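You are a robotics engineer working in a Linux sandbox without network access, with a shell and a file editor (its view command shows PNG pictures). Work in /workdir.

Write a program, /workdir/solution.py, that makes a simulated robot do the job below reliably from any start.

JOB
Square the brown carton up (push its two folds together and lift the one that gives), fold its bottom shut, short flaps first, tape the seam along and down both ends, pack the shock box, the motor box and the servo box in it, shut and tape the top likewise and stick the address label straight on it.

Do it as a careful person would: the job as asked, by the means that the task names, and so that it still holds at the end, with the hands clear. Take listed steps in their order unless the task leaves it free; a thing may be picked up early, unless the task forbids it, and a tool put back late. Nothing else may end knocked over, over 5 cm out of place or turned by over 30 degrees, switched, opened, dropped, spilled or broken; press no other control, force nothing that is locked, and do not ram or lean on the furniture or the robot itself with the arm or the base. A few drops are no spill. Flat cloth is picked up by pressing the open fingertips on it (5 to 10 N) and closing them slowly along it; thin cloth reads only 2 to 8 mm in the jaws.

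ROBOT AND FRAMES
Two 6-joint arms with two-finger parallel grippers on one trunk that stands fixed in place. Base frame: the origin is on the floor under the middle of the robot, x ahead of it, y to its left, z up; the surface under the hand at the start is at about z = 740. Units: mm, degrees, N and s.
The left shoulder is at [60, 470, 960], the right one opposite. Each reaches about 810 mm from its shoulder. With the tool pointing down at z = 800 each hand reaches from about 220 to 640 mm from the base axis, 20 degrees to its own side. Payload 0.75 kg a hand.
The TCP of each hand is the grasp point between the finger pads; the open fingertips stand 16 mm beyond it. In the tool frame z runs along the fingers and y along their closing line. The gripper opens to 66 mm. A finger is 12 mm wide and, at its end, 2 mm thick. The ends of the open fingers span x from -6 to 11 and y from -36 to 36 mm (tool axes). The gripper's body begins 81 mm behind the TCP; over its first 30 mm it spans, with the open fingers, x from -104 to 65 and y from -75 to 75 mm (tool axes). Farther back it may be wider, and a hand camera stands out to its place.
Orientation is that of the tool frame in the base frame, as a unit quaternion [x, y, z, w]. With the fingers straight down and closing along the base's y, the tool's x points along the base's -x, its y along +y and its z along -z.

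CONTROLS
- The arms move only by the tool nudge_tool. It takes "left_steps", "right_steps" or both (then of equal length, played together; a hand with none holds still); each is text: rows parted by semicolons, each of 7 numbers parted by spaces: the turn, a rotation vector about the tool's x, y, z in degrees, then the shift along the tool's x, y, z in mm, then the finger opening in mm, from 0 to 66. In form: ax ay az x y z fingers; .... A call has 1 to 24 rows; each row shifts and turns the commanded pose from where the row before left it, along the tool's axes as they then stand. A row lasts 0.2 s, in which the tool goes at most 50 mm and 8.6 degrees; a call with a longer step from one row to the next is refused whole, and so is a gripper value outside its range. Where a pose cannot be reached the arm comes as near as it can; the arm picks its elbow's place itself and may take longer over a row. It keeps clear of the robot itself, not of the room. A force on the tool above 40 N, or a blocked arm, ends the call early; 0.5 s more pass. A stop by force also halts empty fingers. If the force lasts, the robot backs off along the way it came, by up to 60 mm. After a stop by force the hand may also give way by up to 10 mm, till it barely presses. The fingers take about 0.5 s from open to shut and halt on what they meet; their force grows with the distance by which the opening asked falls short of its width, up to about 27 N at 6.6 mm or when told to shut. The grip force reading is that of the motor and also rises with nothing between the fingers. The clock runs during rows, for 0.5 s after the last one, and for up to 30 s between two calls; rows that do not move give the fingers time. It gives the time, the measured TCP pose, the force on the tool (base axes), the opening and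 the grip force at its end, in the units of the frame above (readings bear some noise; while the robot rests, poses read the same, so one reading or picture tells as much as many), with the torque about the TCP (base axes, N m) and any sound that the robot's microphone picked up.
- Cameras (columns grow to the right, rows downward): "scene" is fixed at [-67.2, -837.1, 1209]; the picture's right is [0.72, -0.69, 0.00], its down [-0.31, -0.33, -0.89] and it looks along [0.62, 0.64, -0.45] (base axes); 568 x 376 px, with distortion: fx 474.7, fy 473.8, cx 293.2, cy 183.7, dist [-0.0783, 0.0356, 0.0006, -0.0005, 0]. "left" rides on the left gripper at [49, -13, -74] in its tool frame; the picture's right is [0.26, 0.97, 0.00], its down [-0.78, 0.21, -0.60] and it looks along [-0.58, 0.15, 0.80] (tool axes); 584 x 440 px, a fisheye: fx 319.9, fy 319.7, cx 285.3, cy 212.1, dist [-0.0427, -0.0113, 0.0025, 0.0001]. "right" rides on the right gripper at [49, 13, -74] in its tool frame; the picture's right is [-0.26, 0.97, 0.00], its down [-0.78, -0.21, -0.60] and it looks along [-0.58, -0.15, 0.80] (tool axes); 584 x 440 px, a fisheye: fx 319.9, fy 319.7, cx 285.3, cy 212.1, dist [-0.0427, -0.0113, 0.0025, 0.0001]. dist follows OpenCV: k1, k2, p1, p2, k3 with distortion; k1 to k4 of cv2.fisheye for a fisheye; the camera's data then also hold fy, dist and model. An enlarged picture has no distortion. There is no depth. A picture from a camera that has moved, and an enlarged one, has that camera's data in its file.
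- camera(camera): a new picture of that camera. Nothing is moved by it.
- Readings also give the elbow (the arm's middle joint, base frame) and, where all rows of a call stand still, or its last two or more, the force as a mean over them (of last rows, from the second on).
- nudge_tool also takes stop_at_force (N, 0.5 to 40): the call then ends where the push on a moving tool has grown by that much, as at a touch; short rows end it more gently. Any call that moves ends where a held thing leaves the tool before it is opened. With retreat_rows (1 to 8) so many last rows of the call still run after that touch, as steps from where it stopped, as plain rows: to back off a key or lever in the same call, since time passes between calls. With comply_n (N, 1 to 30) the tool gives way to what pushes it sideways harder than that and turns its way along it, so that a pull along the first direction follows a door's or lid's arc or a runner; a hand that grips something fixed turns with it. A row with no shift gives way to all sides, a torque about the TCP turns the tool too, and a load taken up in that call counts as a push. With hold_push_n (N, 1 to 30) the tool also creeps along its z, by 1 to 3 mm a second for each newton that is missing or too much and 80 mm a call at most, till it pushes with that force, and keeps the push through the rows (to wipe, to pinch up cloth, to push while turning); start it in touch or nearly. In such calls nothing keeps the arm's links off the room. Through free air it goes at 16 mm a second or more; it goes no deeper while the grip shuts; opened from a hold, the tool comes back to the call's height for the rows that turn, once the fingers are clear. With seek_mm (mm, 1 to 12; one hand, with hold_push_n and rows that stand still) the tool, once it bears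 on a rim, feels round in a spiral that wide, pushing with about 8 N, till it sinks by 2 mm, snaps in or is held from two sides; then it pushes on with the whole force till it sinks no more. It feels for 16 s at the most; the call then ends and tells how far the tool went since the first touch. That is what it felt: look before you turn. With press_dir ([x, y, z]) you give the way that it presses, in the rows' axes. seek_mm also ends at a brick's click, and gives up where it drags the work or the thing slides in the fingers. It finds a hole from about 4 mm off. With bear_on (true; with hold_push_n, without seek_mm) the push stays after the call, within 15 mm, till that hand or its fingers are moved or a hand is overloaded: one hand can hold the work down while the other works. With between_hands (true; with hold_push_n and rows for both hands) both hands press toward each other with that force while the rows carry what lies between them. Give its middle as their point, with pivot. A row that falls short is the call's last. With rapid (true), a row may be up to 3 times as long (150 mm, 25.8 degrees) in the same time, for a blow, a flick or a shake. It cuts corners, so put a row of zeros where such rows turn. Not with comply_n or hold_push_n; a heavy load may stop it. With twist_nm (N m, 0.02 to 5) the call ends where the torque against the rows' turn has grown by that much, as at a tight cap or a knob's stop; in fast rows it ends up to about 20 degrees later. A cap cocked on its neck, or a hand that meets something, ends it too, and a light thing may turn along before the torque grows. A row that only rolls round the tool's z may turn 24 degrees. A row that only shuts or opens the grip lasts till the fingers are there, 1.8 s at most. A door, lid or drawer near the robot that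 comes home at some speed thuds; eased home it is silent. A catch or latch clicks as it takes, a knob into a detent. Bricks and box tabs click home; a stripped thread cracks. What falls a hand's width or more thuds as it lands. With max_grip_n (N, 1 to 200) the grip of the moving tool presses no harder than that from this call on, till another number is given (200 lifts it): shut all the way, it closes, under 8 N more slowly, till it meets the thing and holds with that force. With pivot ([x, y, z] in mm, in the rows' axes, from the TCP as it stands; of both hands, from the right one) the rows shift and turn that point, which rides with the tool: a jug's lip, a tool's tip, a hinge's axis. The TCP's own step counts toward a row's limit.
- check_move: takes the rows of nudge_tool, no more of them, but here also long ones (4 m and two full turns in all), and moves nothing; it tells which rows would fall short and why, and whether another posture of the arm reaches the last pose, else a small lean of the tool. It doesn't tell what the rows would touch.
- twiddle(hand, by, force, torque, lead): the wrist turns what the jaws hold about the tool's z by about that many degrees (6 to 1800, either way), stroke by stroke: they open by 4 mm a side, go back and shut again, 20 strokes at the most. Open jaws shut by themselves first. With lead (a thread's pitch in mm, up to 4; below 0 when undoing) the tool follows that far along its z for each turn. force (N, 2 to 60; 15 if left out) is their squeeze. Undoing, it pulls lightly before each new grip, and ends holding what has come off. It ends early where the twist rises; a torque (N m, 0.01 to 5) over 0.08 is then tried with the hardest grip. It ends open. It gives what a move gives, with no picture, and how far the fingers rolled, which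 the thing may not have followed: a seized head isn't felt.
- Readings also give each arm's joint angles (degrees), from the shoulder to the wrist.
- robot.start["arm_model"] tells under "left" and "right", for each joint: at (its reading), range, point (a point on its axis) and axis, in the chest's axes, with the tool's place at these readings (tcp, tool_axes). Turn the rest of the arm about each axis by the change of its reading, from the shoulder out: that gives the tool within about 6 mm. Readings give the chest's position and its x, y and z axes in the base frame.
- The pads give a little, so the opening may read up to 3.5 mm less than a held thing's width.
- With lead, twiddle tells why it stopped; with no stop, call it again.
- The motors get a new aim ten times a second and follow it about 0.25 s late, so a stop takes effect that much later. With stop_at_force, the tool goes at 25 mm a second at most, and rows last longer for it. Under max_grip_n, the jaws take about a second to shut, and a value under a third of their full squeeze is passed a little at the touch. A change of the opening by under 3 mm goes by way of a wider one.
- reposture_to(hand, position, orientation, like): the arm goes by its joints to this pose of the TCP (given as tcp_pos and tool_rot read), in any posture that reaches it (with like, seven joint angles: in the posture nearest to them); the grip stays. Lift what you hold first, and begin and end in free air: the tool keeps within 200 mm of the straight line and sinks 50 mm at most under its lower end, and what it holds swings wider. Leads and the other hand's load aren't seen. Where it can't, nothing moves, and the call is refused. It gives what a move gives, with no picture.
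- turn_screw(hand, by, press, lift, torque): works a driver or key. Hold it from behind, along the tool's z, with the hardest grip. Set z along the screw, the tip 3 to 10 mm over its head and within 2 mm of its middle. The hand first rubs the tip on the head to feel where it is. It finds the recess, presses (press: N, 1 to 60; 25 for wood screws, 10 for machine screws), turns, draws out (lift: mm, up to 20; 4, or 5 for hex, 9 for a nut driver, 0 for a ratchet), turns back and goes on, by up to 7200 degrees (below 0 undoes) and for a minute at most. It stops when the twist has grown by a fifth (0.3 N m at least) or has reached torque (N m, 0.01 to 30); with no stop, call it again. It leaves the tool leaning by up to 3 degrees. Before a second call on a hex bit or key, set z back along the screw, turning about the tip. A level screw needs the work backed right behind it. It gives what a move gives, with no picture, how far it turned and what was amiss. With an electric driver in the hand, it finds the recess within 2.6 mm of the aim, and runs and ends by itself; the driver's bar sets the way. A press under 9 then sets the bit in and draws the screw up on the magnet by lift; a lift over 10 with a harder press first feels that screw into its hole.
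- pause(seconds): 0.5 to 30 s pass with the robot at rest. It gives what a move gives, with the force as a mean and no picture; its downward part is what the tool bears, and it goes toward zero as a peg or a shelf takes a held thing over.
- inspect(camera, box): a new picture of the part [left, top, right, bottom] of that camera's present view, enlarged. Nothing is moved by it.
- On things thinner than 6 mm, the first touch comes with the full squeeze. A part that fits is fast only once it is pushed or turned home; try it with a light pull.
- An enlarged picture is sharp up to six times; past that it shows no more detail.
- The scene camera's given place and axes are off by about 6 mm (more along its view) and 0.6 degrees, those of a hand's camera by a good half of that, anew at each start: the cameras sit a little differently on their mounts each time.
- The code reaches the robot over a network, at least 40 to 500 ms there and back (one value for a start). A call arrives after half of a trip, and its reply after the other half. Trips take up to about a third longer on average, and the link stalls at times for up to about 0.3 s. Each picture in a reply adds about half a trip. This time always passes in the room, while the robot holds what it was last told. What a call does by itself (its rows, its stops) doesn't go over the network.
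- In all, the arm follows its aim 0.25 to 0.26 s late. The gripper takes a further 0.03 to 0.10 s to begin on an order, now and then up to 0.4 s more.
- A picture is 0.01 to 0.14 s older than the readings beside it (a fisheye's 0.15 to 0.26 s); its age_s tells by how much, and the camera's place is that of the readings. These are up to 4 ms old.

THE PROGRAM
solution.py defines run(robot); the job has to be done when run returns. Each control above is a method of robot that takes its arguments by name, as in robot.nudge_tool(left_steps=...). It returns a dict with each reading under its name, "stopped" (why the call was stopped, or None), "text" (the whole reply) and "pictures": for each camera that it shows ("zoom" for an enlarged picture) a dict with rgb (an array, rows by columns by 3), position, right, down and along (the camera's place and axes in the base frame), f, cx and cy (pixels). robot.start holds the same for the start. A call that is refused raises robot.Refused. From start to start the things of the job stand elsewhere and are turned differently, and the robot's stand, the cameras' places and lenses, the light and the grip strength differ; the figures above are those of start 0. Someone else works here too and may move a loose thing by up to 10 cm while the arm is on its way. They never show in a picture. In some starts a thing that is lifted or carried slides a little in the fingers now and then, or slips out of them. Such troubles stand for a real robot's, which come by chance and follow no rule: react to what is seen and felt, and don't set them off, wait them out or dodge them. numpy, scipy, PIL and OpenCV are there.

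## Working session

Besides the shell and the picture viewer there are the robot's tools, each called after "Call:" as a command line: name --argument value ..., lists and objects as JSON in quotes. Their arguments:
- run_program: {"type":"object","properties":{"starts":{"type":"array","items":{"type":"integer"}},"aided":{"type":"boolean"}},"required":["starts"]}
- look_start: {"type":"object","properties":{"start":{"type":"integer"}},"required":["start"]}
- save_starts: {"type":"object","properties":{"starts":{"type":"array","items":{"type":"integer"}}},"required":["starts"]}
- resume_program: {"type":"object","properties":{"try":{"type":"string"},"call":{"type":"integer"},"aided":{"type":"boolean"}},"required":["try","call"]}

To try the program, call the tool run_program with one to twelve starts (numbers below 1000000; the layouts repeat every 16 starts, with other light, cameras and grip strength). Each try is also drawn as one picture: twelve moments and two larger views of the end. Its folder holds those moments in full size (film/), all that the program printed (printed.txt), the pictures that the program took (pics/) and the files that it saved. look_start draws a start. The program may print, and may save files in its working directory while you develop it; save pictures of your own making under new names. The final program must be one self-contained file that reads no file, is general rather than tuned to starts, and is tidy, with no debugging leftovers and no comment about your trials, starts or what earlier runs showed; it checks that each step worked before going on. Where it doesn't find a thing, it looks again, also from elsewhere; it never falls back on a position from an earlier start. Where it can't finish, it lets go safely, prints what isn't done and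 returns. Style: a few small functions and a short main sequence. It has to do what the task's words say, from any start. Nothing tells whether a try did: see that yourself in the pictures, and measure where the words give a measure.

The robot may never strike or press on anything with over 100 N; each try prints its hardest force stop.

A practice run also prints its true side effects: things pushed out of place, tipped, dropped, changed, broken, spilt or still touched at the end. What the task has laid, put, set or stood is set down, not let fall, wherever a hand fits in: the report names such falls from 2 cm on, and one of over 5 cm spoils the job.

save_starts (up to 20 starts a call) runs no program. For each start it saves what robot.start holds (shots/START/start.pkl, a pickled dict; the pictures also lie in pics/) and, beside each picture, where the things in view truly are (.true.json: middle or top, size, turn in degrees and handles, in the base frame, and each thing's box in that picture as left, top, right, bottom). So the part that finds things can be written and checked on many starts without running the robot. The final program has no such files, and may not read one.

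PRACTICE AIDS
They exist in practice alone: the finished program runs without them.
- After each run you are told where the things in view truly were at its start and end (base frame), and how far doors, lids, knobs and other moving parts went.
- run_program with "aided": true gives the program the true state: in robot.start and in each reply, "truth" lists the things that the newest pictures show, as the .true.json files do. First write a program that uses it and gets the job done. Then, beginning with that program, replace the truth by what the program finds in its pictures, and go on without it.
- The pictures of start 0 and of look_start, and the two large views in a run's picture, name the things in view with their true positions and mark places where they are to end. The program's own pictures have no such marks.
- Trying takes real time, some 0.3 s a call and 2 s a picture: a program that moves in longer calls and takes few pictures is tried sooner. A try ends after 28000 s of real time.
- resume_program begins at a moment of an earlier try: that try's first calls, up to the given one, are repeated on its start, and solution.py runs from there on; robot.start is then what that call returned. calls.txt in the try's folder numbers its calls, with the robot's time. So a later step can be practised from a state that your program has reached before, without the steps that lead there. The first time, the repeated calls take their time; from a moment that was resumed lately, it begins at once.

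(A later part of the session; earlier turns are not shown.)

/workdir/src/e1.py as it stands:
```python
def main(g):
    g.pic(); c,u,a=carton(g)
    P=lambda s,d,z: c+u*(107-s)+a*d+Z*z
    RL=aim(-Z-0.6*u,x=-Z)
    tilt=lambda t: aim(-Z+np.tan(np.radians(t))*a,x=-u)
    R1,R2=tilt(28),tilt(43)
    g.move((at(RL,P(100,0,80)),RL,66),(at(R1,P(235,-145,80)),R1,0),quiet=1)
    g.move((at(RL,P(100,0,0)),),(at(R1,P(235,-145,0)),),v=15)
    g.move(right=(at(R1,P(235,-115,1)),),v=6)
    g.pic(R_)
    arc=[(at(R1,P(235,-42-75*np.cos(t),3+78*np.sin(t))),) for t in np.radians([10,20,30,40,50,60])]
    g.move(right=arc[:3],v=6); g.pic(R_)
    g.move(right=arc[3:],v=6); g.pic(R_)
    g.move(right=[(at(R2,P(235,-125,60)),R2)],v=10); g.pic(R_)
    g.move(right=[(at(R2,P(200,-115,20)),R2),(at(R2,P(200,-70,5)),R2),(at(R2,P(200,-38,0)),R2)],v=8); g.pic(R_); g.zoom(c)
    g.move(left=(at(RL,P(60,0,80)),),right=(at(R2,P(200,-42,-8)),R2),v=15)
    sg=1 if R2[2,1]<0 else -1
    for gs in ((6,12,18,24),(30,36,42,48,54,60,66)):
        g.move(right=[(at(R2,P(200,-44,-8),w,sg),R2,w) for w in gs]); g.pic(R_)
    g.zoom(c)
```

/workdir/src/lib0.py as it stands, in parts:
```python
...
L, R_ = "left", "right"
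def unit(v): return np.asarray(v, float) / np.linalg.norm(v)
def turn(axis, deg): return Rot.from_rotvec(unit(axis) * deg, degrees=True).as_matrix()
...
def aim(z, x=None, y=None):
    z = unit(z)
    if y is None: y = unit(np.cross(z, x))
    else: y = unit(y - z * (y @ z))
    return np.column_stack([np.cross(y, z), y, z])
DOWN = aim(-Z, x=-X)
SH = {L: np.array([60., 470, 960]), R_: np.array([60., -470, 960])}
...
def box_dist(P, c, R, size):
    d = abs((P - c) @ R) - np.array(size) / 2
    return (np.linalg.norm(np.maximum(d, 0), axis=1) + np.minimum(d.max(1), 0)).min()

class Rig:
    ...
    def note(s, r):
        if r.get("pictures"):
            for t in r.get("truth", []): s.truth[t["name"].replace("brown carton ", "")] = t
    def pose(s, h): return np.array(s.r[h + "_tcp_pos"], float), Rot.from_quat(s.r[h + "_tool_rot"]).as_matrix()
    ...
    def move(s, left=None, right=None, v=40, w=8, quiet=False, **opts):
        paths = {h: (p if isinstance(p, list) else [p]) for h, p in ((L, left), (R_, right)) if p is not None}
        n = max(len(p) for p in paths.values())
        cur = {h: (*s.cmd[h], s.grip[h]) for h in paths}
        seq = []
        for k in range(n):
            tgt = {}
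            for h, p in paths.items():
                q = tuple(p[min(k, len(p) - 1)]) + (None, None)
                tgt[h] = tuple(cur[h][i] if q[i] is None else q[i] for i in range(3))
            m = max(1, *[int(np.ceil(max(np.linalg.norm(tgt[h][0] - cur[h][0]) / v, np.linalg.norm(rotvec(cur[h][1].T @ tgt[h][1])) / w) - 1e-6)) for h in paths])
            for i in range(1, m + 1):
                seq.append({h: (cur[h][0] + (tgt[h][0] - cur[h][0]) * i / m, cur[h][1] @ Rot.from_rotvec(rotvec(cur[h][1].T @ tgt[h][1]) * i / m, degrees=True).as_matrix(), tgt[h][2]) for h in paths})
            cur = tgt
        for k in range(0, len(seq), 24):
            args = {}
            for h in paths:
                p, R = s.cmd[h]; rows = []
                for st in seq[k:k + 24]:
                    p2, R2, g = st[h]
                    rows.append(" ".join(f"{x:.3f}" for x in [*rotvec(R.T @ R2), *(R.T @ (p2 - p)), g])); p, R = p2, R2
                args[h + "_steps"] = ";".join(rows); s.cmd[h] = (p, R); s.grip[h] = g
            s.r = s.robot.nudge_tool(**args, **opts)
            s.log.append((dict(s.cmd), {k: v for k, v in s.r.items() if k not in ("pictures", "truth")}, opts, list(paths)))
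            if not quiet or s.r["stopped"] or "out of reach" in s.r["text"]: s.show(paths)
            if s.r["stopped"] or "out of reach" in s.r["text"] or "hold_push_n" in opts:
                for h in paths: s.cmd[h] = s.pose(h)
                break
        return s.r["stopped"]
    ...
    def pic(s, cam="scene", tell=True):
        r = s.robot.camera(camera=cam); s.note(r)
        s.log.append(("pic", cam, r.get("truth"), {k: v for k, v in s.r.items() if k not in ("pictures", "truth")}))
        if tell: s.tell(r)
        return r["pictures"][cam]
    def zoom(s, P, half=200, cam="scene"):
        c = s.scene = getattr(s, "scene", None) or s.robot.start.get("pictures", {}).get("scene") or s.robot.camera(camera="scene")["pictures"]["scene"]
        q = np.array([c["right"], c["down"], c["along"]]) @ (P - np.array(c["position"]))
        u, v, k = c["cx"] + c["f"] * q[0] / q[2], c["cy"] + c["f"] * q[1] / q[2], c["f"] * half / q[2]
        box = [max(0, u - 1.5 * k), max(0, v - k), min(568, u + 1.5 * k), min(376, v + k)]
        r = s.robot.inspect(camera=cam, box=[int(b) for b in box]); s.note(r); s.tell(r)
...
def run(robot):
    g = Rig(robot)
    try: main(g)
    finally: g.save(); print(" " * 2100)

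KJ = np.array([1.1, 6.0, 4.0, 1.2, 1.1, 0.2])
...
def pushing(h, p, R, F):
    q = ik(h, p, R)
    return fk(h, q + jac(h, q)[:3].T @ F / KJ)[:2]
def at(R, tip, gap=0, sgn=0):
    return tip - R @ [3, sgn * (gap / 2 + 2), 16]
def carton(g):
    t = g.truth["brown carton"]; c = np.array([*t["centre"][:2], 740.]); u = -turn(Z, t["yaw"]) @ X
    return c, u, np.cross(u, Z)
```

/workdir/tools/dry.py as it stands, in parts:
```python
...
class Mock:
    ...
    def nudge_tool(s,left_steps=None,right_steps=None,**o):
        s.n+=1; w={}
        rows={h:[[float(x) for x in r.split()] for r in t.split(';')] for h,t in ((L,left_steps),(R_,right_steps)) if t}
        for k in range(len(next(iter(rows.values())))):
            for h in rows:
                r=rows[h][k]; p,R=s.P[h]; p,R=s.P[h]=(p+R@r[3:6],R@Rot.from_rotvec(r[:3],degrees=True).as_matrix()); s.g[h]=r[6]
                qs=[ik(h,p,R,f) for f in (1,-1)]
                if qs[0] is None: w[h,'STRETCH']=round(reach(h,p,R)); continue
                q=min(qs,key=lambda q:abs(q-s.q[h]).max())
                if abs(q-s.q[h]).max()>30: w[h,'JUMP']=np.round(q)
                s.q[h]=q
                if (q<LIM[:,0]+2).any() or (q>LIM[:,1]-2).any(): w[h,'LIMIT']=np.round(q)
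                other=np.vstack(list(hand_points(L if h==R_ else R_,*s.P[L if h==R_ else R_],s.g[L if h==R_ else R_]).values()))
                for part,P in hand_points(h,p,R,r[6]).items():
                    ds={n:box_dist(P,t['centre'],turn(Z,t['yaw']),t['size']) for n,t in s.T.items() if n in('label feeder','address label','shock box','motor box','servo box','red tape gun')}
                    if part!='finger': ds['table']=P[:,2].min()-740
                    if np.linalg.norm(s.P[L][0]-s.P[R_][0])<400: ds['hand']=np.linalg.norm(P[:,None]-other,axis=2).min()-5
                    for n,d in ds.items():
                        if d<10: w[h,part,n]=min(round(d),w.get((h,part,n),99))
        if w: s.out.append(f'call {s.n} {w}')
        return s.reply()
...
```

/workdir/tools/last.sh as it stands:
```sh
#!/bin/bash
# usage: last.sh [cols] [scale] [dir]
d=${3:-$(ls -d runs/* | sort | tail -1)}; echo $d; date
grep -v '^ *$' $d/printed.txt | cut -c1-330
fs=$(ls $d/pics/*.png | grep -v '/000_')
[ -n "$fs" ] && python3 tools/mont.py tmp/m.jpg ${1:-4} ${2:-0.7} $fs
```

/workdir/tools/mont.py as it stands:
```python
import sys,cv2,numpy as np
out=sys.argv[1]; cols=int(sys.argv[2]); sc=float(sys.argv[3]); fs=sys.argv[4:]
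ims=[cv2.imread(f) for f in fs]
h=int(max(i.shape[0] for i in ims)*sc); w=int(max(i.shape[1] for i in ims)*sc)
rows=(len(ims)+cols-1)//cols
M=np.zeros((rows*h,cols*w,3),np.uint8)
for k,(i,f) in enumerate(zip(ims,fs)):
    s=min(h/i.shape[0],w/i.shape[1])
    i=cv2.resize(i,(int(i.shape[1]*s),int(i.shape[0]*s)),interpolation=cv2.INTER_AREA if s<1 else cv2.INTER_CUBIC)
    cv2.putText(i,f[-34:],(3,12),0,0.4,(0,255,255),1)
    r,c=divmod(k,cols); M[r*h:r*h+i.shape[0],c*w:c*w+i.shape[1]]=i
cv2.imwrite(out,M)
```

```bash
cd /workdir; tools/last.sh 4 0.65
```

```text
runs/017_start6
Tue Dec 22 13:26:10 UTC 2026
   T: carton[ 422 -100  742] y-91.0 t0 bbf=0 btf=0 bw=178 fbf=0 ftf=0 in[377 -99 818] lbf=0 ltf=0 lw=2 rbf=0
14s l p[424.8 -87.6 800.3] e[ 2.6 -0.3 45. ] r[ 0.3 -0.5 -0.1] F[ 0.5 -0.2  2.4] g66.0/0.1 q[ 51  62  42  24  53 -50] right hand out of reach, approached as far as the arm can: row 3 (row 3: the arm would meet the robot's body; short by 3.0 mm and 0.0 degrees)
14s r p[ 275.1 -216.7  810.7] e[ 7.8  5.6 56.6] r[ 1.4 -2.  -0.5] F[0.1 0.6 2.8] g0.0/25.4 q[ 65  12 137 -60  32  30]
15s r p[ 275.1 -216.7  809.7] e[-22.2   6.1  54.6] r[-0.1 -0.1  0.1] F[-1.1  0.8  2.6] g0.0/25.6 q[ 65  12 137 -60  31  30] right hand out of reach, approached as far as the arm can: row 1 (row 1: the arm would meet the robot's body; short by 5.0 mm and 0.0 degrees)
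   T:
16s r p[ 275.  -216.9  809.5] e[-30.4   6.1  13.4] r[0. 0. 0.] F[ 1.  -0.2  1.7] g0.0/25.6 q[ 65  12 137 -60  31  30] right hand out of reach, approached as far as the arm can: row 1 (row 1: the arm would meet the robot's body; short by 6.0 mm and 0.0 degrees)
   T:
20s r p[ 327.9 -228.1  814.2] e[ -4.9  -4.6 -10.5] r[-1.1  1.2  0.3] F[-0.4 -0.6 -3.2] g0.0/25.6 q[ 55  14 132 -56  29  15]
   T:
23s r p[ 294.2 -221.7  813.6] e[10.3  0.9  1.9] r[0.9 3.3 0. ] F[ 0.9 -0.1  2.2] g0.0/25.8 q[ 67  15 138 -78  37  47] right hand out of reach, approached as far as the arm can: row 6 (row 6: the arm would meet the robot's body; short by 9.0 mm and 2.0 degrees)
   T:
24s r p[ 294.1 -222.   811.9] e[-77.4 -32.9  60.2] r[ 0.8  3.  -0. ] F[ 0.2 -0.5  1.2] g0.0/25.6 q[ 67  15 138 -79  37  48] right hand out of reach, approached as far as the arm can: row 1 (row 1: the arm would meet the robot's body; short by 6.0 mm and 0.0 degrees)
   T:
   T:
28s l p[418.1 -45.1 813.8] e[ -4.8   2.2 -21.5] r[ 1.3  1.2 -0.1] F[ 6.7 -8.5 -2.4] g66.0/0.0 q[ 49  52  59  26  50 -56]
28s r p[ 369.5 -181.7  761.4] e[ 2.   7.4 17.7] r[ 0.2 -2.   1. ] F[-10.   -8.5  32.1] g0.0/26.0 q[ 60  33 123 -95  38  57]
29s r p[ 377.3 -179.9  766.1] e[ 1.5  9.3 12.9] r[ 0.4 -3.2  1.1] F[ 0.2 -1.   0.2] g9.1/0.0 q[ 59  33 123 -96  38  56] stopped in row 2 (right hand): the force on the tool passed its limit at 42 N (the readings are from after the stop); the commanded pose is now the measured one
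   T: carton[449 -77 742] y-90.0 t0 in[405 -77 818]
32s r p[ 394.1 -178.2  785.1] e[ 3.  11.3 17.5] r[ 0.9 -2.5  1.5] F[-6.1 -2.1 22.9] g63.8/0.0 q[ 56  30 121 -92  36  49]
   T:
   T:
```

View /workdir/tmp/m.jpg

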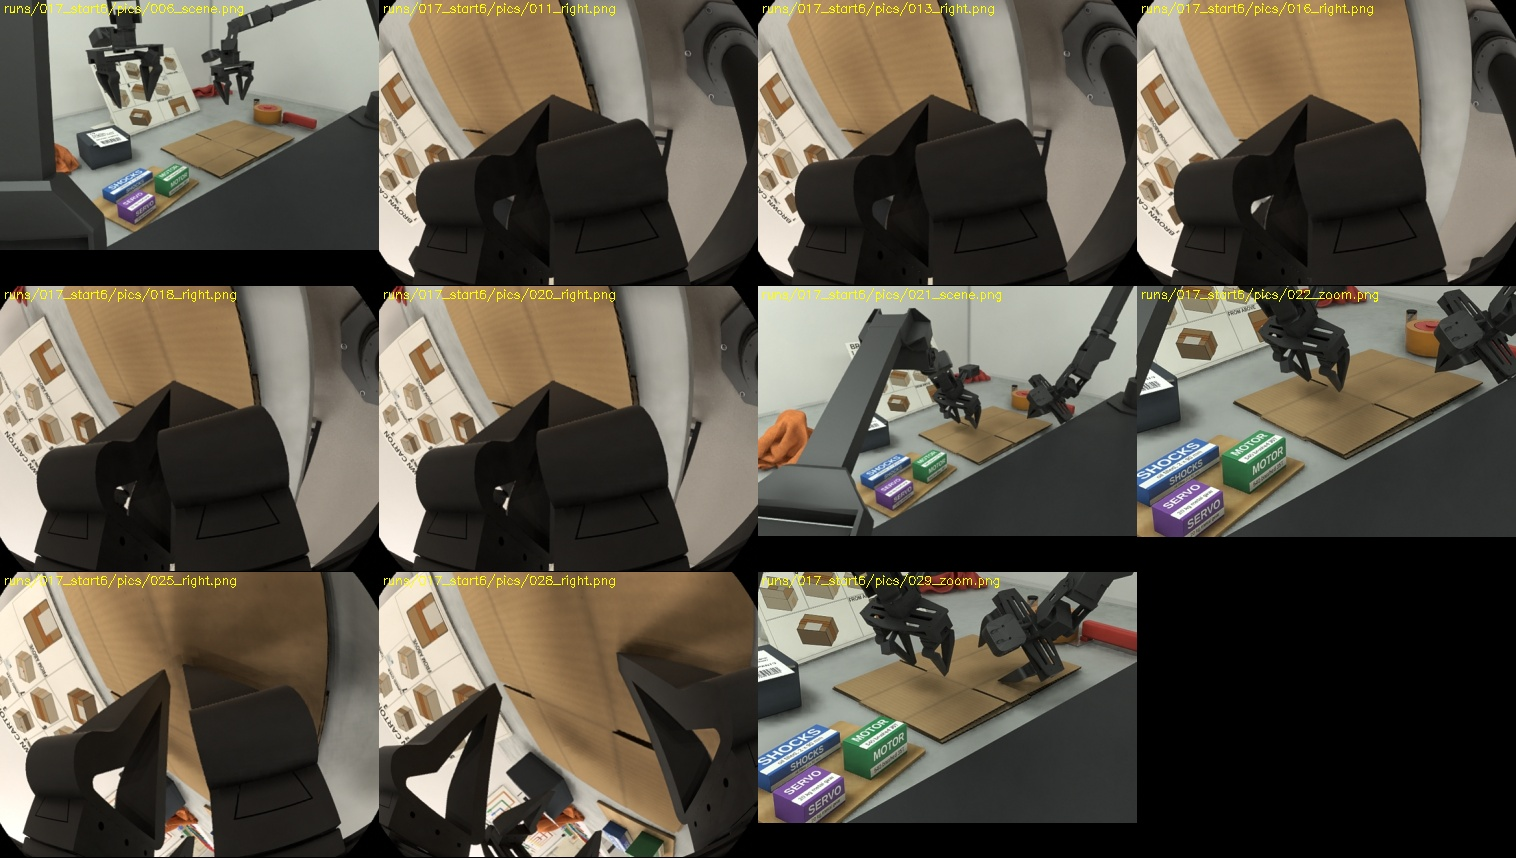

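```bash
cd /workdir; python3 - <<'EOF'
s=open('tools/dry.py').read()
s=s.replace("if part!='finger': ds['table']","ds['platform']=box_dist(P,[-35,0,790],np.eye(3),[400,1300,90])\n                    if part!='finger': ds['table']")
open('tools/dry.py','w').write(s)
s=open('src/lib0.py').read()
s=s.replace("""            if s.r["stopped"] or "out of reach" in s.r["text"] or "hold_push_n" in opts:""","""            if "out of reach" in s.r["text"]: raise RuntimeError("reach")
            if s.r["stopped"] or "hold_push_n" in opts:""")
s=s.replace("    try: main(g)\n","    try: main(g)\n    except RuntimeError as e: print(e)\n")
s+='''
def radial(h, p): return unit((p - SH[h]) * [1, 1, 0])
def tilted(d, deg): return aim(-Z * np.cos(np.radians(deg)) + unit(d) * np.sin(np.radians(deg)), y=np.cross(Z, d))
'''
open('src/lib0.py','w').write(s)
s=open('src/e1.py').read()
s=s.replace("RL=aim(-Z-0.6*u,x=-Z)","RL=tilted(radial(L,P(70,0,0)),38)").replace("P(100,0,","P(70,-10,").replace("P(60,0,80)","P(40,-10,80)").replace("-8)","0)")
s=s.replace("    g.move((at(RL,P(70,-10,80))","    g.move(left=(g.cmd[L][0],RL),quiet=1)\n    g.move((at(RL,P(70,-10,80))")
open('src/e1.py','w').write(s)
EOF
cat src/lib0.py src/e1.py > solution.py; python3 tools/dry.py 6
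```

```text
call 13 {('right', 'housing', 'hand'): -2}
call 16 {('left', 'rail', 'hand'): 3, ('right', 'housing', 'hand'): 3}
```

```bash
cd /workdir; sed -i 's/P(200,/P(225,/g' src/e1.py; cat src/lib0.py src/e1.py > solution.py; python3 tools/dry.py 6
```

```text
clear
```

Call:
run_program --starts '[6]' --aided true

```text
start 6: the program ran to its end; ended at 32 s after 21 calls; force stops 0; side effects: parcel back bottom is still touched; picture: runs/018_start6/film.png
truly, at the start (base frame, mm): brown carton middle [503.0, -113.0, 742.0], turned -97.0 degrees; shock box middle [409.0, 196.0, 758.0], turned -77.0 degrees; brown carton inside top [459.0, -108.0, 818.0], turned -97.0 degrees; motor box middle [344.0, 120.0, 767.0], turned -77.0 degrees; servo box middle [319.0, 233.0, 762.0], turned -77.0 degrees; address label middle [585.0, 154.0, 815.0], turned -96.0 degrees; spares board middle [370.0, 177.0, 743.0], turned -77.0 degrees; brown carton left bottom flap middle [423.0, -73.0, 748.0], turned to 0.0 degrees (shut 90.0, open 0.0); brown carton front bottom flap middle [415.0, -103.0, 742.0], turned to 0.0 degrees (shut 90.0, open 0.0); brown carton back bottom flap middle [398.0, -252.0, 751.0], turned to 0.0 degrees (shut 90.0, open 0.0); brown carton left wall middle [507.0, -83.0, 748.0], turned to 2.0 degrees (shut 90.0, open 0.0); label feeder middle [611.0, 151.0, 777.0], turned -96.0 degrees; brown carton right bottom flap middle [398.0, -282.0, 744.0], turned to -0.0 degrees (shut 90.0, open 0.0); brown carton back wall middle [486.0, -262.0, 751.0], turned to 178.0 degrees (shut 90.0, open 0.0); brown carton left top flap middle [591.0, -93.0, 748.0], turned to 0.0 degrees (shut 90.0, open 0.0); brown carton front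 top flap middle [592.0, -124.0, 742.0], turned to 0.0 degrees (shut 90.0, open 0.0)
truly, at the end (base frame, mm): brown carton middle [520.0, -112.0, 742.0], turned -89.0 degrees; shock box middle [409.0, 196.0, 758.0], turned -77.0 degrees; brown carton inside top [476.0, -113.0, 818.0], turned -89.0 degrees; motor box middle [344.0, 120.0, 767.0], turned -77.0 degrees; servo box middle [319.0, 233.0, 762.0], turned -77.0 degrees; address label middle [585.0, 154.0, 815.0], turned -96.0 degrees; brown carton back bottom flap middle [435.0, -263.0, 750.0], turned to 0.4 degrees (shut 90.0, open 0.0); brown carton back wall middle [523.0, -262.0, 751.0], turned to 178.0 degrees (shut 90.0, open 0.0); brown carton left wall middle [520.0, -82.0, 748.0], turned to 2.0 degrees (shut 90.0, open 0.0); brown carton right bottom flap middle [439.0, -294.0, 744.0], turned to -0.0 degrees (shut 90.0, open 0.0); brown carton left bottom flap middle [435.0, -83.0, 748.0], turned to 0.0 degrees (shut 90.0, open 0.0); brown carton front bottom flap middle [432.0, -114.0, 742.0], turned to 0.1 degrees (shut 90.0, open 0.0); brown carton left top flap middle [605.0, -80.0, 748.0], turned to 0.0 degrees (shut 90.0, open 0.0); brown carton front top flap middle [609.0, -110.0, 742.0], turned to 0.0 degrees (shut 90.0, open 0.0); brown carton back top flap middle [612.0, -260.0, 751.0], turned to 0.0 degrees (shut 90.0, open 0.0); label feeder middle [611.0, 151.0, 777.0], turned -96.0 degrees
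truly, parts that move: brown carton left bottom flap turns from 90 (shut) to 0 (open) degrees: 0 at the start, 0 to 0 on the way, 0 at the end; brown carton front bottom flap turns from 90 (shut) to 0 (open) degrees: 0 at the start, 0 to 0.1 on the way, 0.1 at the end; brown carton back bottom flap turns from 90 (shut) to 0 (open) degrees: 0 at the start, -1.3 to 0.5 on the way, 0.4 at the end; brown carton left wall turns from 90 (shut) to 0 (open) degrees: 2 at the start, 2 to 2 on the way, 2 at the end; brown carton right bottom flap turns from 90 (shut) to 0 (open) degrees: -0 at the start, -0.1 to -0 on the way, -0 at the end; brown carton back wall turns from 90 (shut) to 0 (open) degrees: 178 at the start, 178 to 178 on the way, 178 at the end; brown carton left top flap turns from 90 (shut) to 0 (open) degrees: 0 at the start, 0 to 0 on the way, 0 at the end; brown carton front top flap turns from 90 (shut) to 0 (open) degrees: 0 at the start, 0 to 0 on the way, 0 at the end
.9] g0.0/25.2 q[ 48  35 117 -92  34  49]
28s r p[ 448.8 -216.   770.7] e[4.2 5.7 9.5] r[ 0.2 -1.1  0.5] F[0.5 0.8 8. ] g22.2/0.2 q[ 47  34 116 -90  34  45]
   T: carton[ 521 -112  742] y-89.0 t0 in[ 476 -113  819]
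31s r p[ 463.4 -217.9  785.6] e[ 3.5  5.7 10. ] r[ 0.5 -1.3  0.3] F[-2.2 -0.2 11.8] g64.7/0.1 q[ 45  33 114 -87  33  39]
   T: carton[ 520 -112  742] y-89.0 t0 in[ 476 -113  818]
   T:
```

```bash
cd /workdir; tools/last.sh 4 0.65
```

```text
runs/018_start6
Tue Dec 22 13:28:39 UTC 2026
   T: carton[ 503 -113  742] y-97.0 t0 bbf=0 bw=178 fbf=0 ftf=0 in[ 459 -108  818] lbf=0 ltf=0 lw=2 rbf=0
8s l p[496.4 -71.7 767.4] e[ 3.6 -2.4 12.9] r[-0.4 -0.9 -0.3] F[-5.9  7.4 10.3] g66.0/0.1 q[51 63 50 -1 28  1]
8s r p[ 337.8 -216.7  759.3] e[1.4 1.8 5.2] r[ 0.6 -0.5 -0.4] F[-0.9 -1.2  2.8] g0.0/25.4 q[ 55  26 127 -65  27  32]
10s r p[ 362.6 -223.3  757.2] e[-3.6 -1.2  2.1] r[ 0.  -0.1 -0.1] F[-6.7 -5.1  3.9] g0.0/26.1 q[ 51  28 124 -64  26  26]
   T: carton[ 511 -117  742] y-96.0 t0 btf=0 in[ 467 -113  818]
13s r p[ 369.8 -224.6  789.2] e[-4.4 -1.5 -6.9] r[-0.4  0.6  0.1] F[ 0.1 -0.7 -4.6] g0.0/25.6 q[ 50  22 123 -53  29  12]
   T: carton[ 512 -117  742] y-95.0 t0 bbf=-1
16s r p[ 397.7 -228.   817.1] e[-3.7 -1.5 -7.6] r[-0.2  0.7  0.1] F[ 0.4 -0.5 -3.5] g0.0/25.5 q[ 46  20 119 -45  32  -1]
   T:
19s r p[ 355.4 -217.   817.3] e[2.5 3.5 5.6] r[ 1.2 -0.4 -0.2] F[1.6 1.4 1.9] g0.0/25.4 q[ 59  20 129 -79  39  45]
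   T:
23s r p[ 439.1 -214.6  762.1] e[-1.3  6.6 10.4] r[ 0.5 -1.1  0.3] F[-8.6 -4.9 13.8] g0.0/26.0 q[ 48  35 117 -92  34  48]
   T: carton[ 524 -114  742] y-90.0 t0 bbf=0 in[ 479 -113  818]
   T:
27s l p[494.5 -38.7 817.6] e[ -2.    0.8 -16.9] r[ 1.   0.7 -0.1] F[ 6.3 -8.  -3.5] g66.0/0.0 q[49 52 61  2 30 -3]
27s r p[ 440.2 -213.9  762.1] e[ 3.7  6.8 10.4] r[ 0.7 -1.2  0.5] F[-0.5 -0.4  8.9] g0.0/25.2 q[ 48  35 117 -92  34  49]
28s r p[ 448.8 -216.   770.7] e[4.2 5.7 9.5] r[ 0.2 -1.1  0.5] F[0.5 0.8 8. ] g22.2/0.2 q[ 47  34 116 -90  34  45]
   T: carton[ 521 -112  742] y-89.0 t0 in[ 476 -113  819]
31s r p[ 463.4 -217.9  785.6] e[ 3.5  5.7 10. ] r[ 0.5 -1.3  0.3] F[-2.2 -0.2 11.8] g64.7/0.1 q[ 45  33 114 -87  33  39]
   T: carton[ 520 -112  742] y-89.0 t0 in[ 476 -113  818]
   T:
```

View /workdir/tmp/m.jpg

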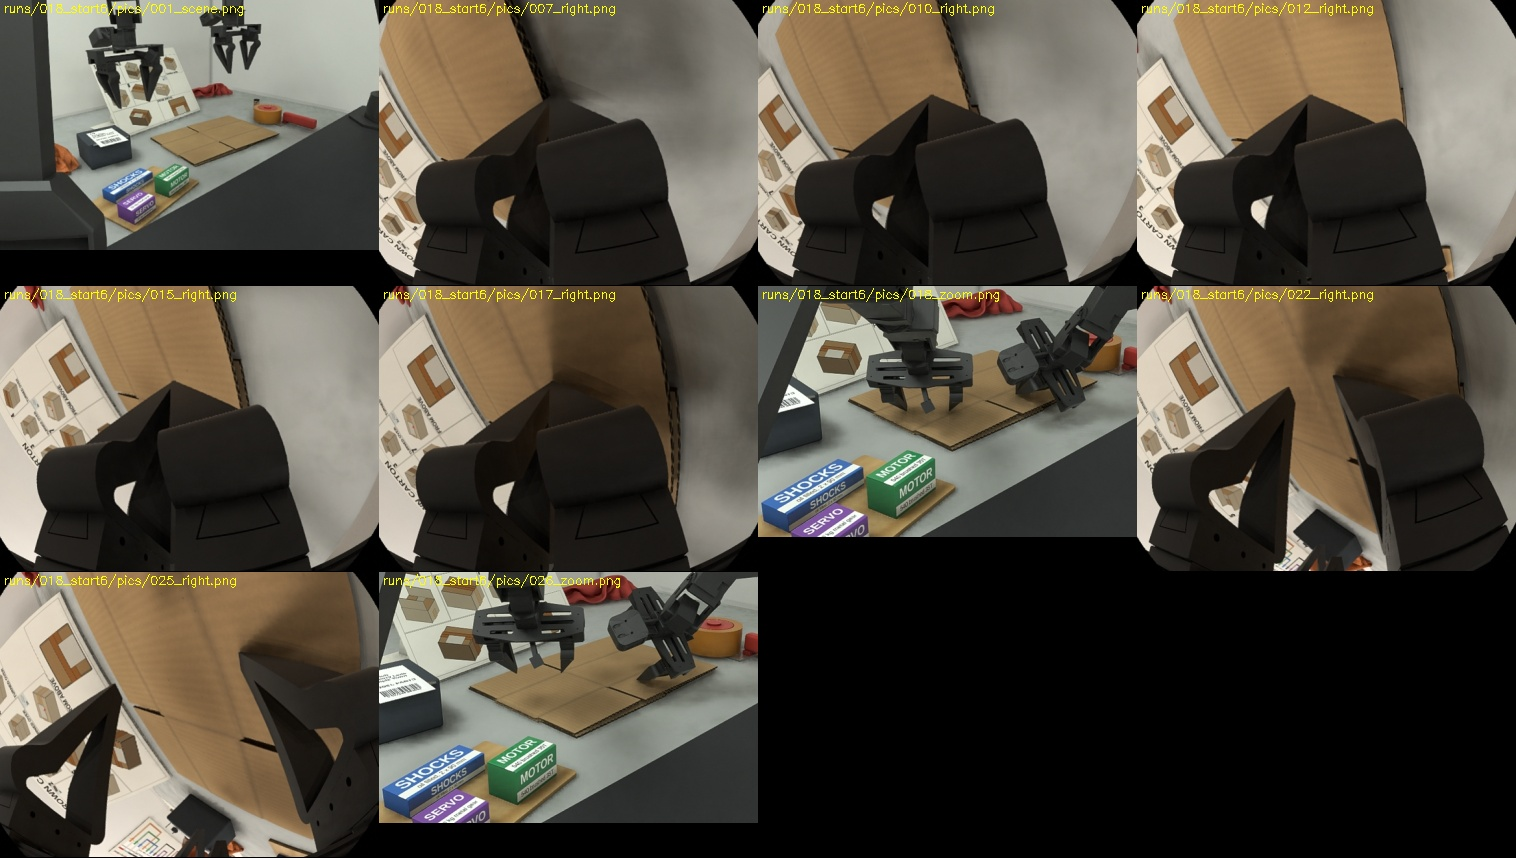

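```bash
cd /workdir; cat > src/e1.py <<'EOF'
def look(g,h,eye_dir,P,dist,half,roll=0):
    """put the hand camera so that it sees P along eye_dir, in the upper (free) part of its picture"""
    e=unit(eye_dir); s=1 if h==R_ else -1
    v=unit([-0.93,-0.25*s,0.27]); A=aim(v,x=Z); B=aim(e,x=(-Z if abs(e[2])<.95 else -X))
    R=turn(e,roll)@B@A.T
    p=P-e*dist-R@[49,13*s,-74]
    return p,R
def hz(g,h,P,half):
    p,R=g.pose(h); s=1 if h==R_ else -1
    C=R@np.array([[-.26*s,.97,0],[-.78,-.21*s,-.6],[-.58,-.15*s,.8]]).T
    q=C.T@(P-p-R@[49,13*s,-74]); r=np.hypot(*q[:2]); t=np.arctan2(r,q[2]); u,v=np.array([285,212])+320*t*(1-.0427*t*t)*q[:2]/r; k=320*half/np.linalg.norm(q)
    r=g.robot.inspect(camera=h,box=[int(max(0,u-k)),int(max(0,v-k)),int(min(584,u+k)),int(min(440,v+k))]); g.note(r); return r
def main(g):
    G=np.array([503,-643,769.])
    g.move(right=(np.array([450,-600,950.]),DOWN),quiet=1); g.pic(R_); print([t for n,t in g.truth.items() if 'tape' in n])
    for d,t,az in ((120,-28,0),(130,0,75),(130,0,-75)):
        R=tilted(turn(Z,az)@X,t); H=G+[110,15,0]
        g.move(right=(H-R@(unit([-.62,-.16,.77])*d),R),quiet=1); hz(g,R_,H,70); g.pic(R_)
    R=tilted(X,-28); H=G+[-70,-15,0]
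    g.move(right=(H-R@(unit([-.62,-.16,.77])*170),R),quiet=1); hz(g,R_,H,100)
    R=tilted(X,-28); H=G+[20,0,0]
    g.move(right=(H-R@(unit([-.62,-.16,.77])*270),R),quiet=1); hz(g,R_,G,165)
EOF
cat src/lib0.py src/e1.py > solution.py; python3 tools/dry.py 15
```

```text
call 3 {('right', 'JUMP'): array([-14.,  57.,  30.,  -5., 113., -15.]), ('right', 'STRETCH'): 648}
call 6 {('right', 'STRETCH'): 613, ('right', 'JUMP'): array([-16.,  64.,  20.,  -9., 108., -56.])}
call 14 {('right', 'LIMIT'): array([-14.,  36.,  46.,  -8., 125., -17.])}
```

```bash
cd /workdir; sed -i 's/G=np.array(\[503,-643,769.\])/G=np.array([437,-571,769.])/; s/(120,-28,0)/(120,-22,0)/; s/R=tilted(X,-28); H=G+\[20/R=tilted(X,-20); H=G+[20/' src/e1.py; cat src/lib0.py src/e1.py > solution.py; python3 tools/dry.py 10
```

```text
clear
```

Call:
run_program --starts '[10]' --aided true

```text
start 10: the program ran to its end; ended at 20 s after 15 calls; force stops 0; side effects: none; picture: runs/019_start10/film.png
truly, at the start (base frame, mm): brown carton middle [432.0, -230.0, 742.0], turned -99.0 degrees; shock box middle [412.0, 208.0, 758.0], turned -92.0 degrees; brown carton inside top [388.0, -223.0, 818.0], turned -99.0 degrees; motor box middle [330.0, 150.0, 767.0], turned -92.0 degrees; servo box middle [334.0, 266.0, 762.0], turned -92.0 degrees; address label middle [536.0, 26.0, 815.0], turned -87.0 degrees; brown carton left bottom flap middle [353.0, -187.0, 748.0], turned to 0.0 degrees (shut 90.0, open 0.0); brown carton front bottom flap middle [345.0, -216.0, 742.0], turned to 0.0 degrees (shut 90.0, open 0.0); brown carton left wall middle [437.0, -201.0, 748.0], turned to 2.0 degrees (shut 90.0, open 0.0); spares board middle [370.0, 199.0, 743.0], turned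 -92.0 degrees; brown carton back bottom flap middle [321.0, -364.0, 751.0], turned to 0.0 degrees (shut 90.0, open 0.0); brown carton back wall middle [408.0, -378.0, 751.0], turned to 178.0 degrees (shut 90.0, open 0.0); brown carton left top flap middle [521.0, -214.0, 748.0], turned to 0.0 degrees (shut 90.0, open 0.0); brown carton front top flap middle [520.0, -244.0, 742.0], turned to 0.0 degrees (shut 90.0, open 0.0); label feeder middle [562.0, 28.0, 777.0], turned -87.0 degrees; brown carton back top flap middle [496.0, -392.0, 751.0], turned to 0.0 degrees (shut 90.0, open 0.0)
truly, at the end (base frame, mm): brown carton middle [432.0, -230.0, 742.0], turned -99.0 degrees; shock box middle [412.0, 208.0, 758.0], turned -92.0 degrees; brown carton inside top [388.0, -223.0, 818.0], turned -99.0 degrees; motor box middle [330.0, 150.0, 767.0], turned -92.0 degrees; servo box middle [334.0, 266.0, 762.0], turned -92.0 degrees; address label middle [536.0, 26.0, 815.0], turned -87.0 degrees; red tape gun middle [437.0, -571.0, 769.0], turned -3.0 degrees; spares board middle [370.0, 199.0, 743.0], turned -92.0 degrees; brown carton right wall middle [404.0, -408.0, 744.0], turned to 2.0 degrees (shut 90.0, open 0.0); brown carton right bottom flap middle [320.0, -394.0, 744.0], turned to -0.0 degrees (shut 90.0, open 0.0); brown carton back wall middle [408.0, -378.0, 751.0], turned to 178.0 degrees (shut 90.0, open 0.0); label feeder middle [562.0, 28.0, 777.0], turned -87.0 degrees; brown carton right top flap middle [488.0, -422.0, 744.0], turned to -0.0 degrees (shut 90.0, open 0.0); brown carton back bottom flap middle [321.0, -364.0, 751.0], turned to 0.0 degrees (shut 90.0, open 0.0); brown carton back top flap middle [496.0, -392.0, 751.0], turned to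 0.0 degrees (shut 90.0, open 0.0); brown carton left bottom flap middle [353.0, -187.0, 748.0], turned to 0.0 degrees (shut 90.0, open 0.0)
truly, parts that move: brown carton left bottom flap turns from 90 (shut) to 0 (open) degrees: 0 at the start, 0 to 0 on the way, 0 at the end; brown carton front bottom flap turns from 90 (shut) to 0 (open) degrees: 0 at the start, 0 to 0 on the way, 0 at the end; brown carton left wall turns from 90 (shut) to 0 (open) degrees: 2 at the start, 2 to 2 on the way, 2 at the end; brown carton back bottom flap turns from 90 (shut) to 0 (open) degrees: 0 at the start, 0 to 0 on the way, 0 at the end; brown carton back wall turns from 90 (shut) to 0 (open) degrees: 178 at the start, 178 to 178 on the way, 178 at the end; brown carton left top flap turns from 90 (shut) to 0 (open) degrees: 0 at the start, 0 to 0 on the way, 0 at the end; brown carton front top flap turns from 90 (shut) to 0 (open) degrees: 0 at the start, 0 to 0 on the way, 0 at the end; brown carton back top flap turns from 90 (shut) to 0 (open) degrees: 0 at the start, 0 to 0 on the way, 0 at the end
   T: carton[ 432 -230  742] y-99.0 t0 bbf=0 btf=0 bw=178 in[ 388 -223  818] lbf=0 rbf=0 rtf=0 rw=2 gun[ 437 -571  769] y-3.0 t0
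[{'name': 'red tape gun', 'centre': [437.0, -571.0, 769.0], 'size': [307.0, 125.0, 58.0], 'yaw': -3.0, 'tilt': 0, 'foot_top_z': [740.0, 798.0], 'handles': [[343.0, -584.0, 769.0]]}]
   T: ftf=0
   T: lw=2
   T: fbf=0 ltf=0
```

```bash
cd /workdir; tools/last.sh 3 0.85; d=$(ls -d runs/*|tail -1); head -c 900 $d/printed.txt
```

```text
runs/019_start10
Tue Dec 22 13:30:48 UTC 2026
   T: carton[ 432 -230  742] y-99.0 t0 bbf=0 btf=0 bw=178 in[ 388 -223  818] lbf=0 rbf=0 rtf=0 rw=2 gun[ 437 -571  769] y-3.0 t0
[{'name': 'red tape gun', 'centre': [437.0, -571.0, 769.0], 'size': [307.0, 125.0, 58.0], 'yaw': -3.0, 'tilt': 0, 'foot_top_z': [740.0, 798.0], 'handles': [[343.0, -584.0, 769.0]]}]
   T: ftf=0
   T: lw=2
   T: fbf=0 ltf=0
   T: carton[ 432 -230  742] y-99.0 t0 bbf=0 btf=0 bw=178 in[ 388 -223  818] lbf=0 rbf=0 rtf=0 rw=2 gun[ 437 -571  769] y-3.0 t0
[{'name': 'red tape gun', 'centre': [437.0, -571.0, 769.0], 'size': [307.0, 125.0, 58.0], 'yaw': -3.0, 'tilt': 0, 'foot_top_z': [740.0, 798.0], 'handles': [[343.0, -584.0, 769.0]]}]
   T: ftf=0
   T: lw=2
   T: fbf=0 ltf=0
                                                                                                                                                                                                                                                                                                                                                                                                                                                                                                                                                                    
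```

View /workdir/tmp/m.jpg

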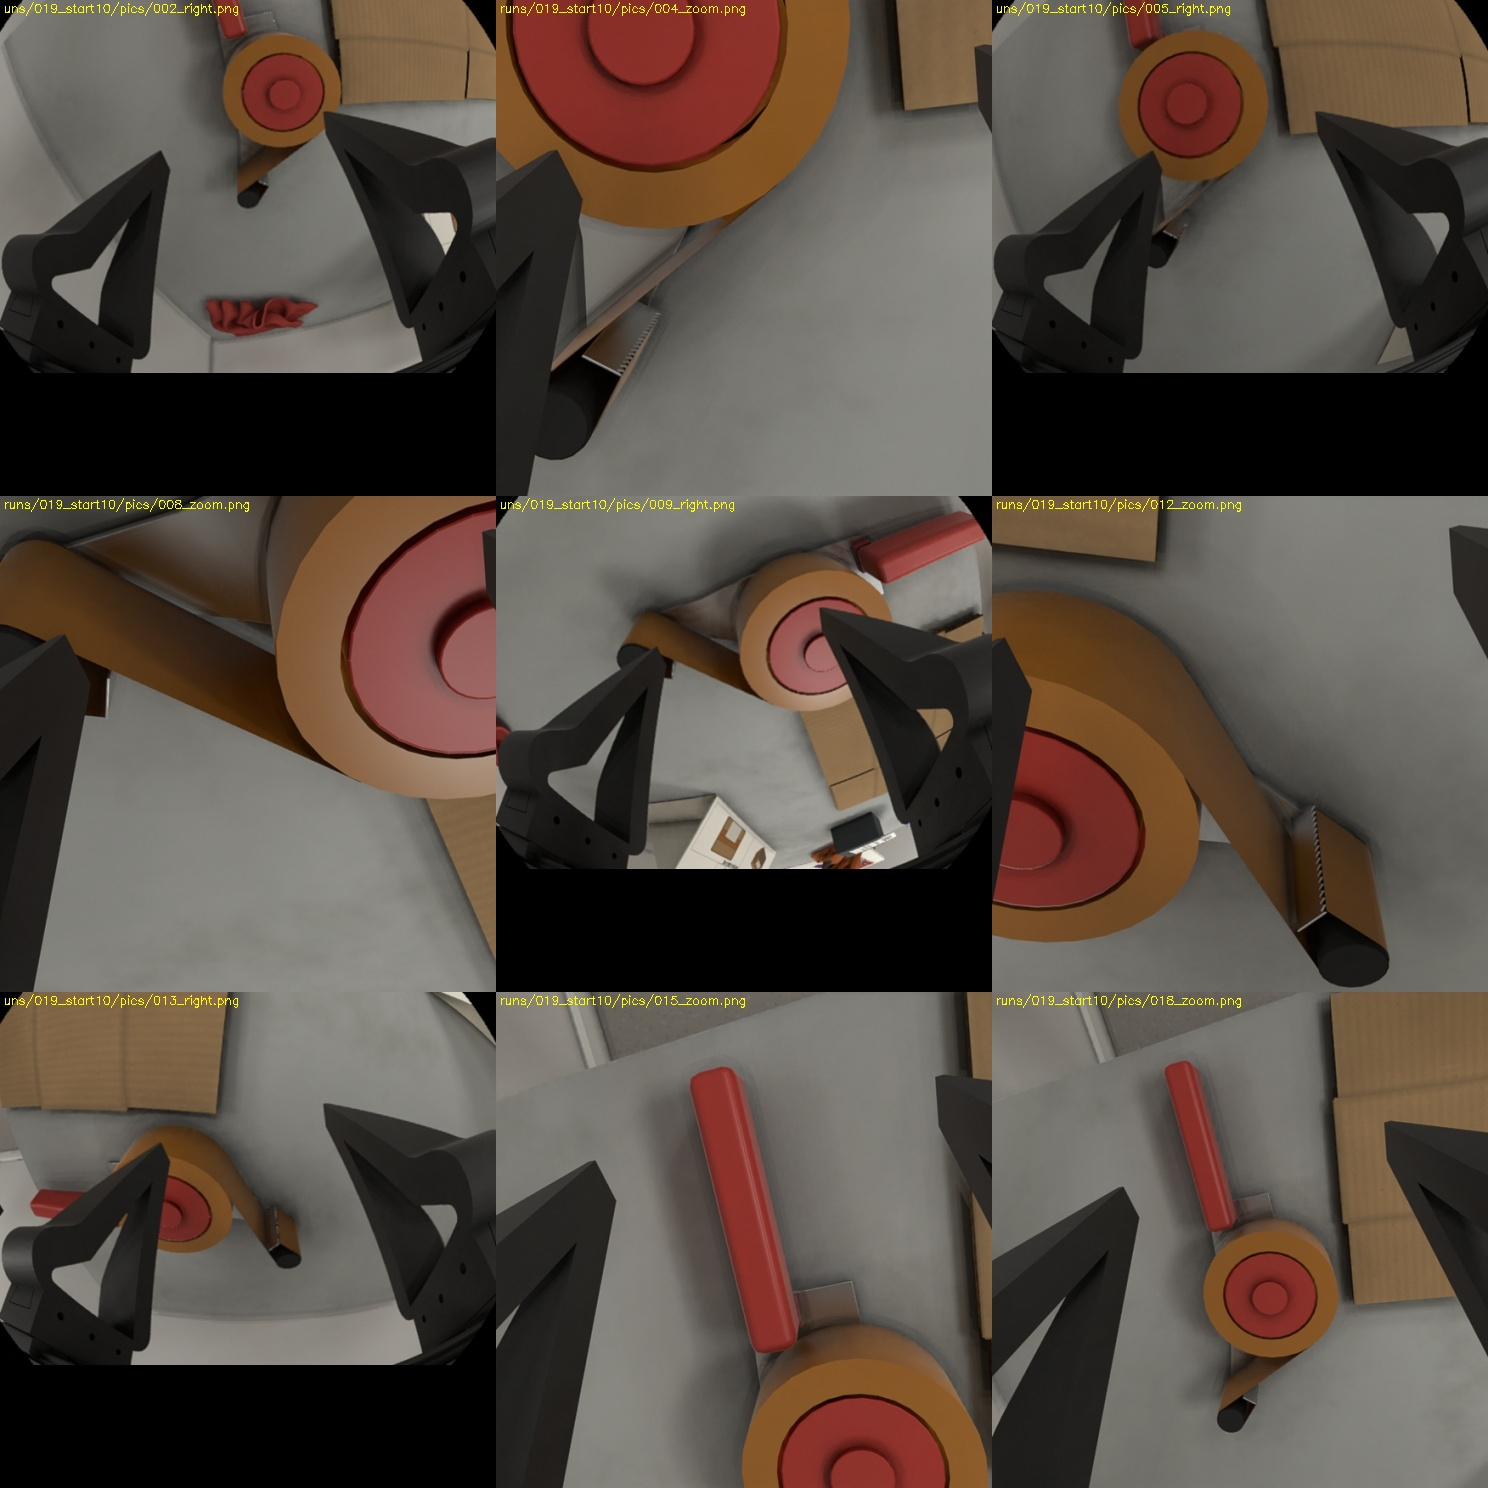

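```bash
cd /workdir; cat runs/019_start10/pics/018_zoom.json; echo; cat runs/019_start10/pics/002_right.json; echo; cat > tools/ortho.py <<'EOF'
import sys,json,cv2,numpy as np
sys.path.insert(0,'src')
from lib0 import *
def load(f):
    c=json.load(open(f[:-4]+'.json')); c['rgb']=cv2.imread(f); return c
def proj(c,P):
    q=(P-np.array(c['position']))@np.array([c['right'],c['down'],c['along']]).T
    d=c.get('dist')
    if c.get('model')=='fisheye' or (d is not None and len(d)==4):
        r=np.hypot(q[...,0],q[...,1]); t=np.arctan2(r,q[...,2]); k=t*(1+d[0]*t**2+d[1]*t**4+d[2]*t**6+d[3]*t**8)/np.maximum(r,1e-9); xy=q[...,:2]*k[...,None]
    else:
        xy=q[...,:2]/q[...,2:]
        if d is not None:
            r2=(xy**2).sum(-1,keepdims=True); xy=xy*(1+d[0]*r2+d[1]*r2**2)
    return xy*[c['f'],c.get('fy',c['f'])]+[c['cx'],c['cy']]
def ortho(c,O,ex,ey,xs,ys,k):
    gx,gy=np.meshgrid(np.arange(xs[0],xs[1],1/k),np.arange(ys[1],ys[0],-1/k))
    uv=proj(c,O+gx[...,None]*ex+gy[...,None]*ey).astype(np.float32)
    im=cv2.remap(c['rgb'],uv,None,cv2.INTER_CUBIC); im=(255*(im/255.)**.6).astype(np.uint8); ov=im.copy()
    for x in range(xs[0],xs[1],20): cv2.line(ov,(int((x-xs[0])*k),0),(int((x-xs[0])*k),9999),(255,255,0),1); cv2.putText(im,str(x),(int((x-xs[0])*k)+2,12),0,.4,(0,255,255))
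    for y in range(ys[0],ys[1],20): cv2.line(ov,(0,int((ys[1]-y)*k)),(9999,int((ys[1]-y)*k)),(255,255,0),1); cv2.putText(im,str(y),(2,int((ys[1]-y)*k)-2),0,.4,(0,255,255))
    return cv2.addWeighted(im,.75,ov,.25,0)
EOF
python3 - <<'EOF'
import sys; sys.path.insert(0,'tools')
from ortho import *
R=turn(Z,-3)
ims=[ortho(load(f'runs/019_start10/pics/{n}.png'),np.array([437,-571,794.]),R[:,0],R[:,1],(-180,180),(-80,80),3.5) for n in('018_zoom',)]
cv2.imwrite('tmp/m.jpg',np.vstack(ims))
EOF
```

```text
{"position": [349.8, -517.1, 1097.8], "right": [0.2412, 0.9675, -0.0759], "down": [0.9383, -0.2125, 0.2725], "along": [0.2476, -0.137, -0.9591], "f": 490.7, "cx": 306.6, "cy": 283.7, "age_s": 0.187}
{"position": [397.7, -586.9, 1019.0], "right": [0.257, 0.9664, 0.0127], "down": [0.7774, -0.2144, 0.5915], "along": [0.5743, -0.1421, -0.8062], "f": 319.9, "cx": 285.3, "cy": 212.1, "fy": 319.7, "dist": [-0.0427, -0.0113, 0.0025, 0.0001], "model": "fisheye", "age_s": 0.186}
```

View /workdir/tmp/m.jpg

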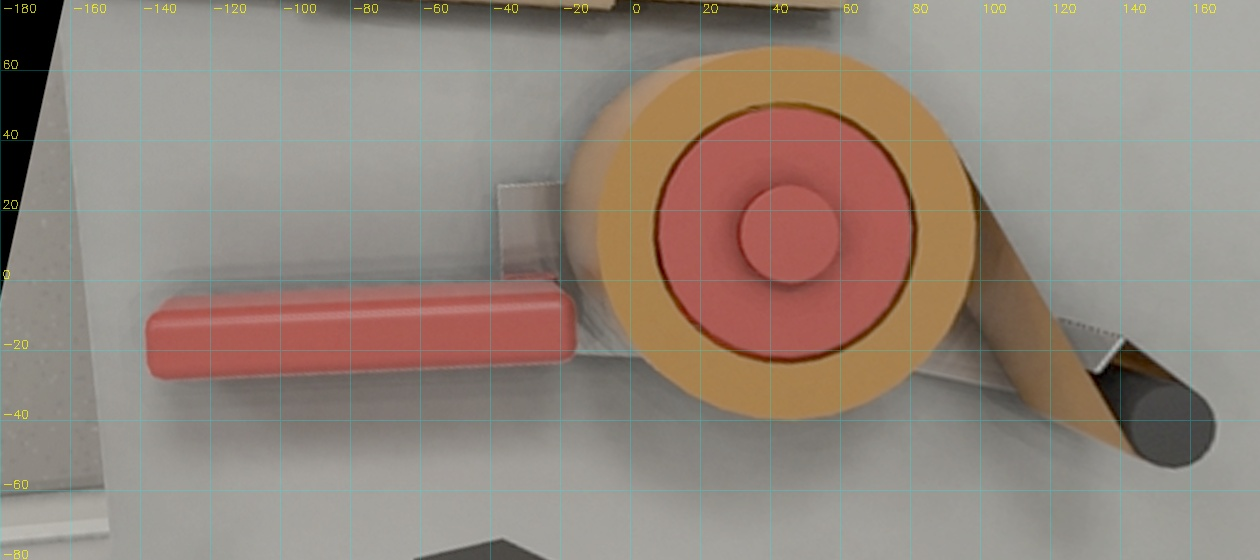

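```bash
cd /workdir; python3 - <<'EOF'
s=open('src/e1.py').read()
hz=s[s.index('def hz'):s.index('def main')]
open('src/lib0.py','a').write(hz)
EOF
cat > src/e1.py <<'EOF'
def main(g):
    g.pic(); c,u,a=carton(g)
    P=lambda s,d,z: c+u*(107-s)+a*d+Z*z
    RL=tilted(radial(L,P(70,0,0)),38)
    tilt=lambda t: aim(-Z*np.cos(np.radians(t))+np.sin(np.radians(t))*a,x=-u)
    R1=tilt(53); sg=1 if R1[2,1]<0 else -1; S=335
    g.move(left=(g.cmd[L][0],RL),quiet=1)
    g.move((at(RL,P(75,-10,80)),RL,66),(at(R1,P(S,-145,80),66,sg),R1,66),quiet=1)
    g.move(pushing(L,at(RL,P(75,-10,12)),RL,-Z*25),(at(R1,P(S,-140,-1),66,sg),),v=15)
    g.move(right=(at(R1,P(S,-113,0),66,sg),),v=6)
    g.pic(R_)
    g.move(right=(at(R1,P(S,-95,6),66,sg),),v=6)
    g.pic(R_)
    g.move(right=[(at(R1,P(S,-95+k,6+3*k),66-8.25*k,sg),R1,66-8.25*k) for k in range(1,9)]); g.pic(R_)
    g.move(left=(at(RL,P(40,-10,80)),RL),v=15); g.pic(R_)
    for ts in ((45,35,25),(15,5,-5)):
        g.move(right=[(at(tilt(t),P(S,-49-52*np.sin(np.radians(t)),4+52*np.cos(np.radians(t)))),tilt(t)) for t in ts],v=8,w=4); g.pic(R_); g.zoom(c)
    g.move(right=(None,None,40)); g.pic(R_)
    g.move(right=(g.cmd[R_][0]+Z*80,)); g.pic(R_); g.zoom(c)
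EOF
cat src/lib0.py src/e1.py > solution.py; python3 tools/dry.py 6
```

```text
call 4 {('left', 'cam', 'table'): -5}
call 11 {('left', 'cam', 'table'): 7}
```

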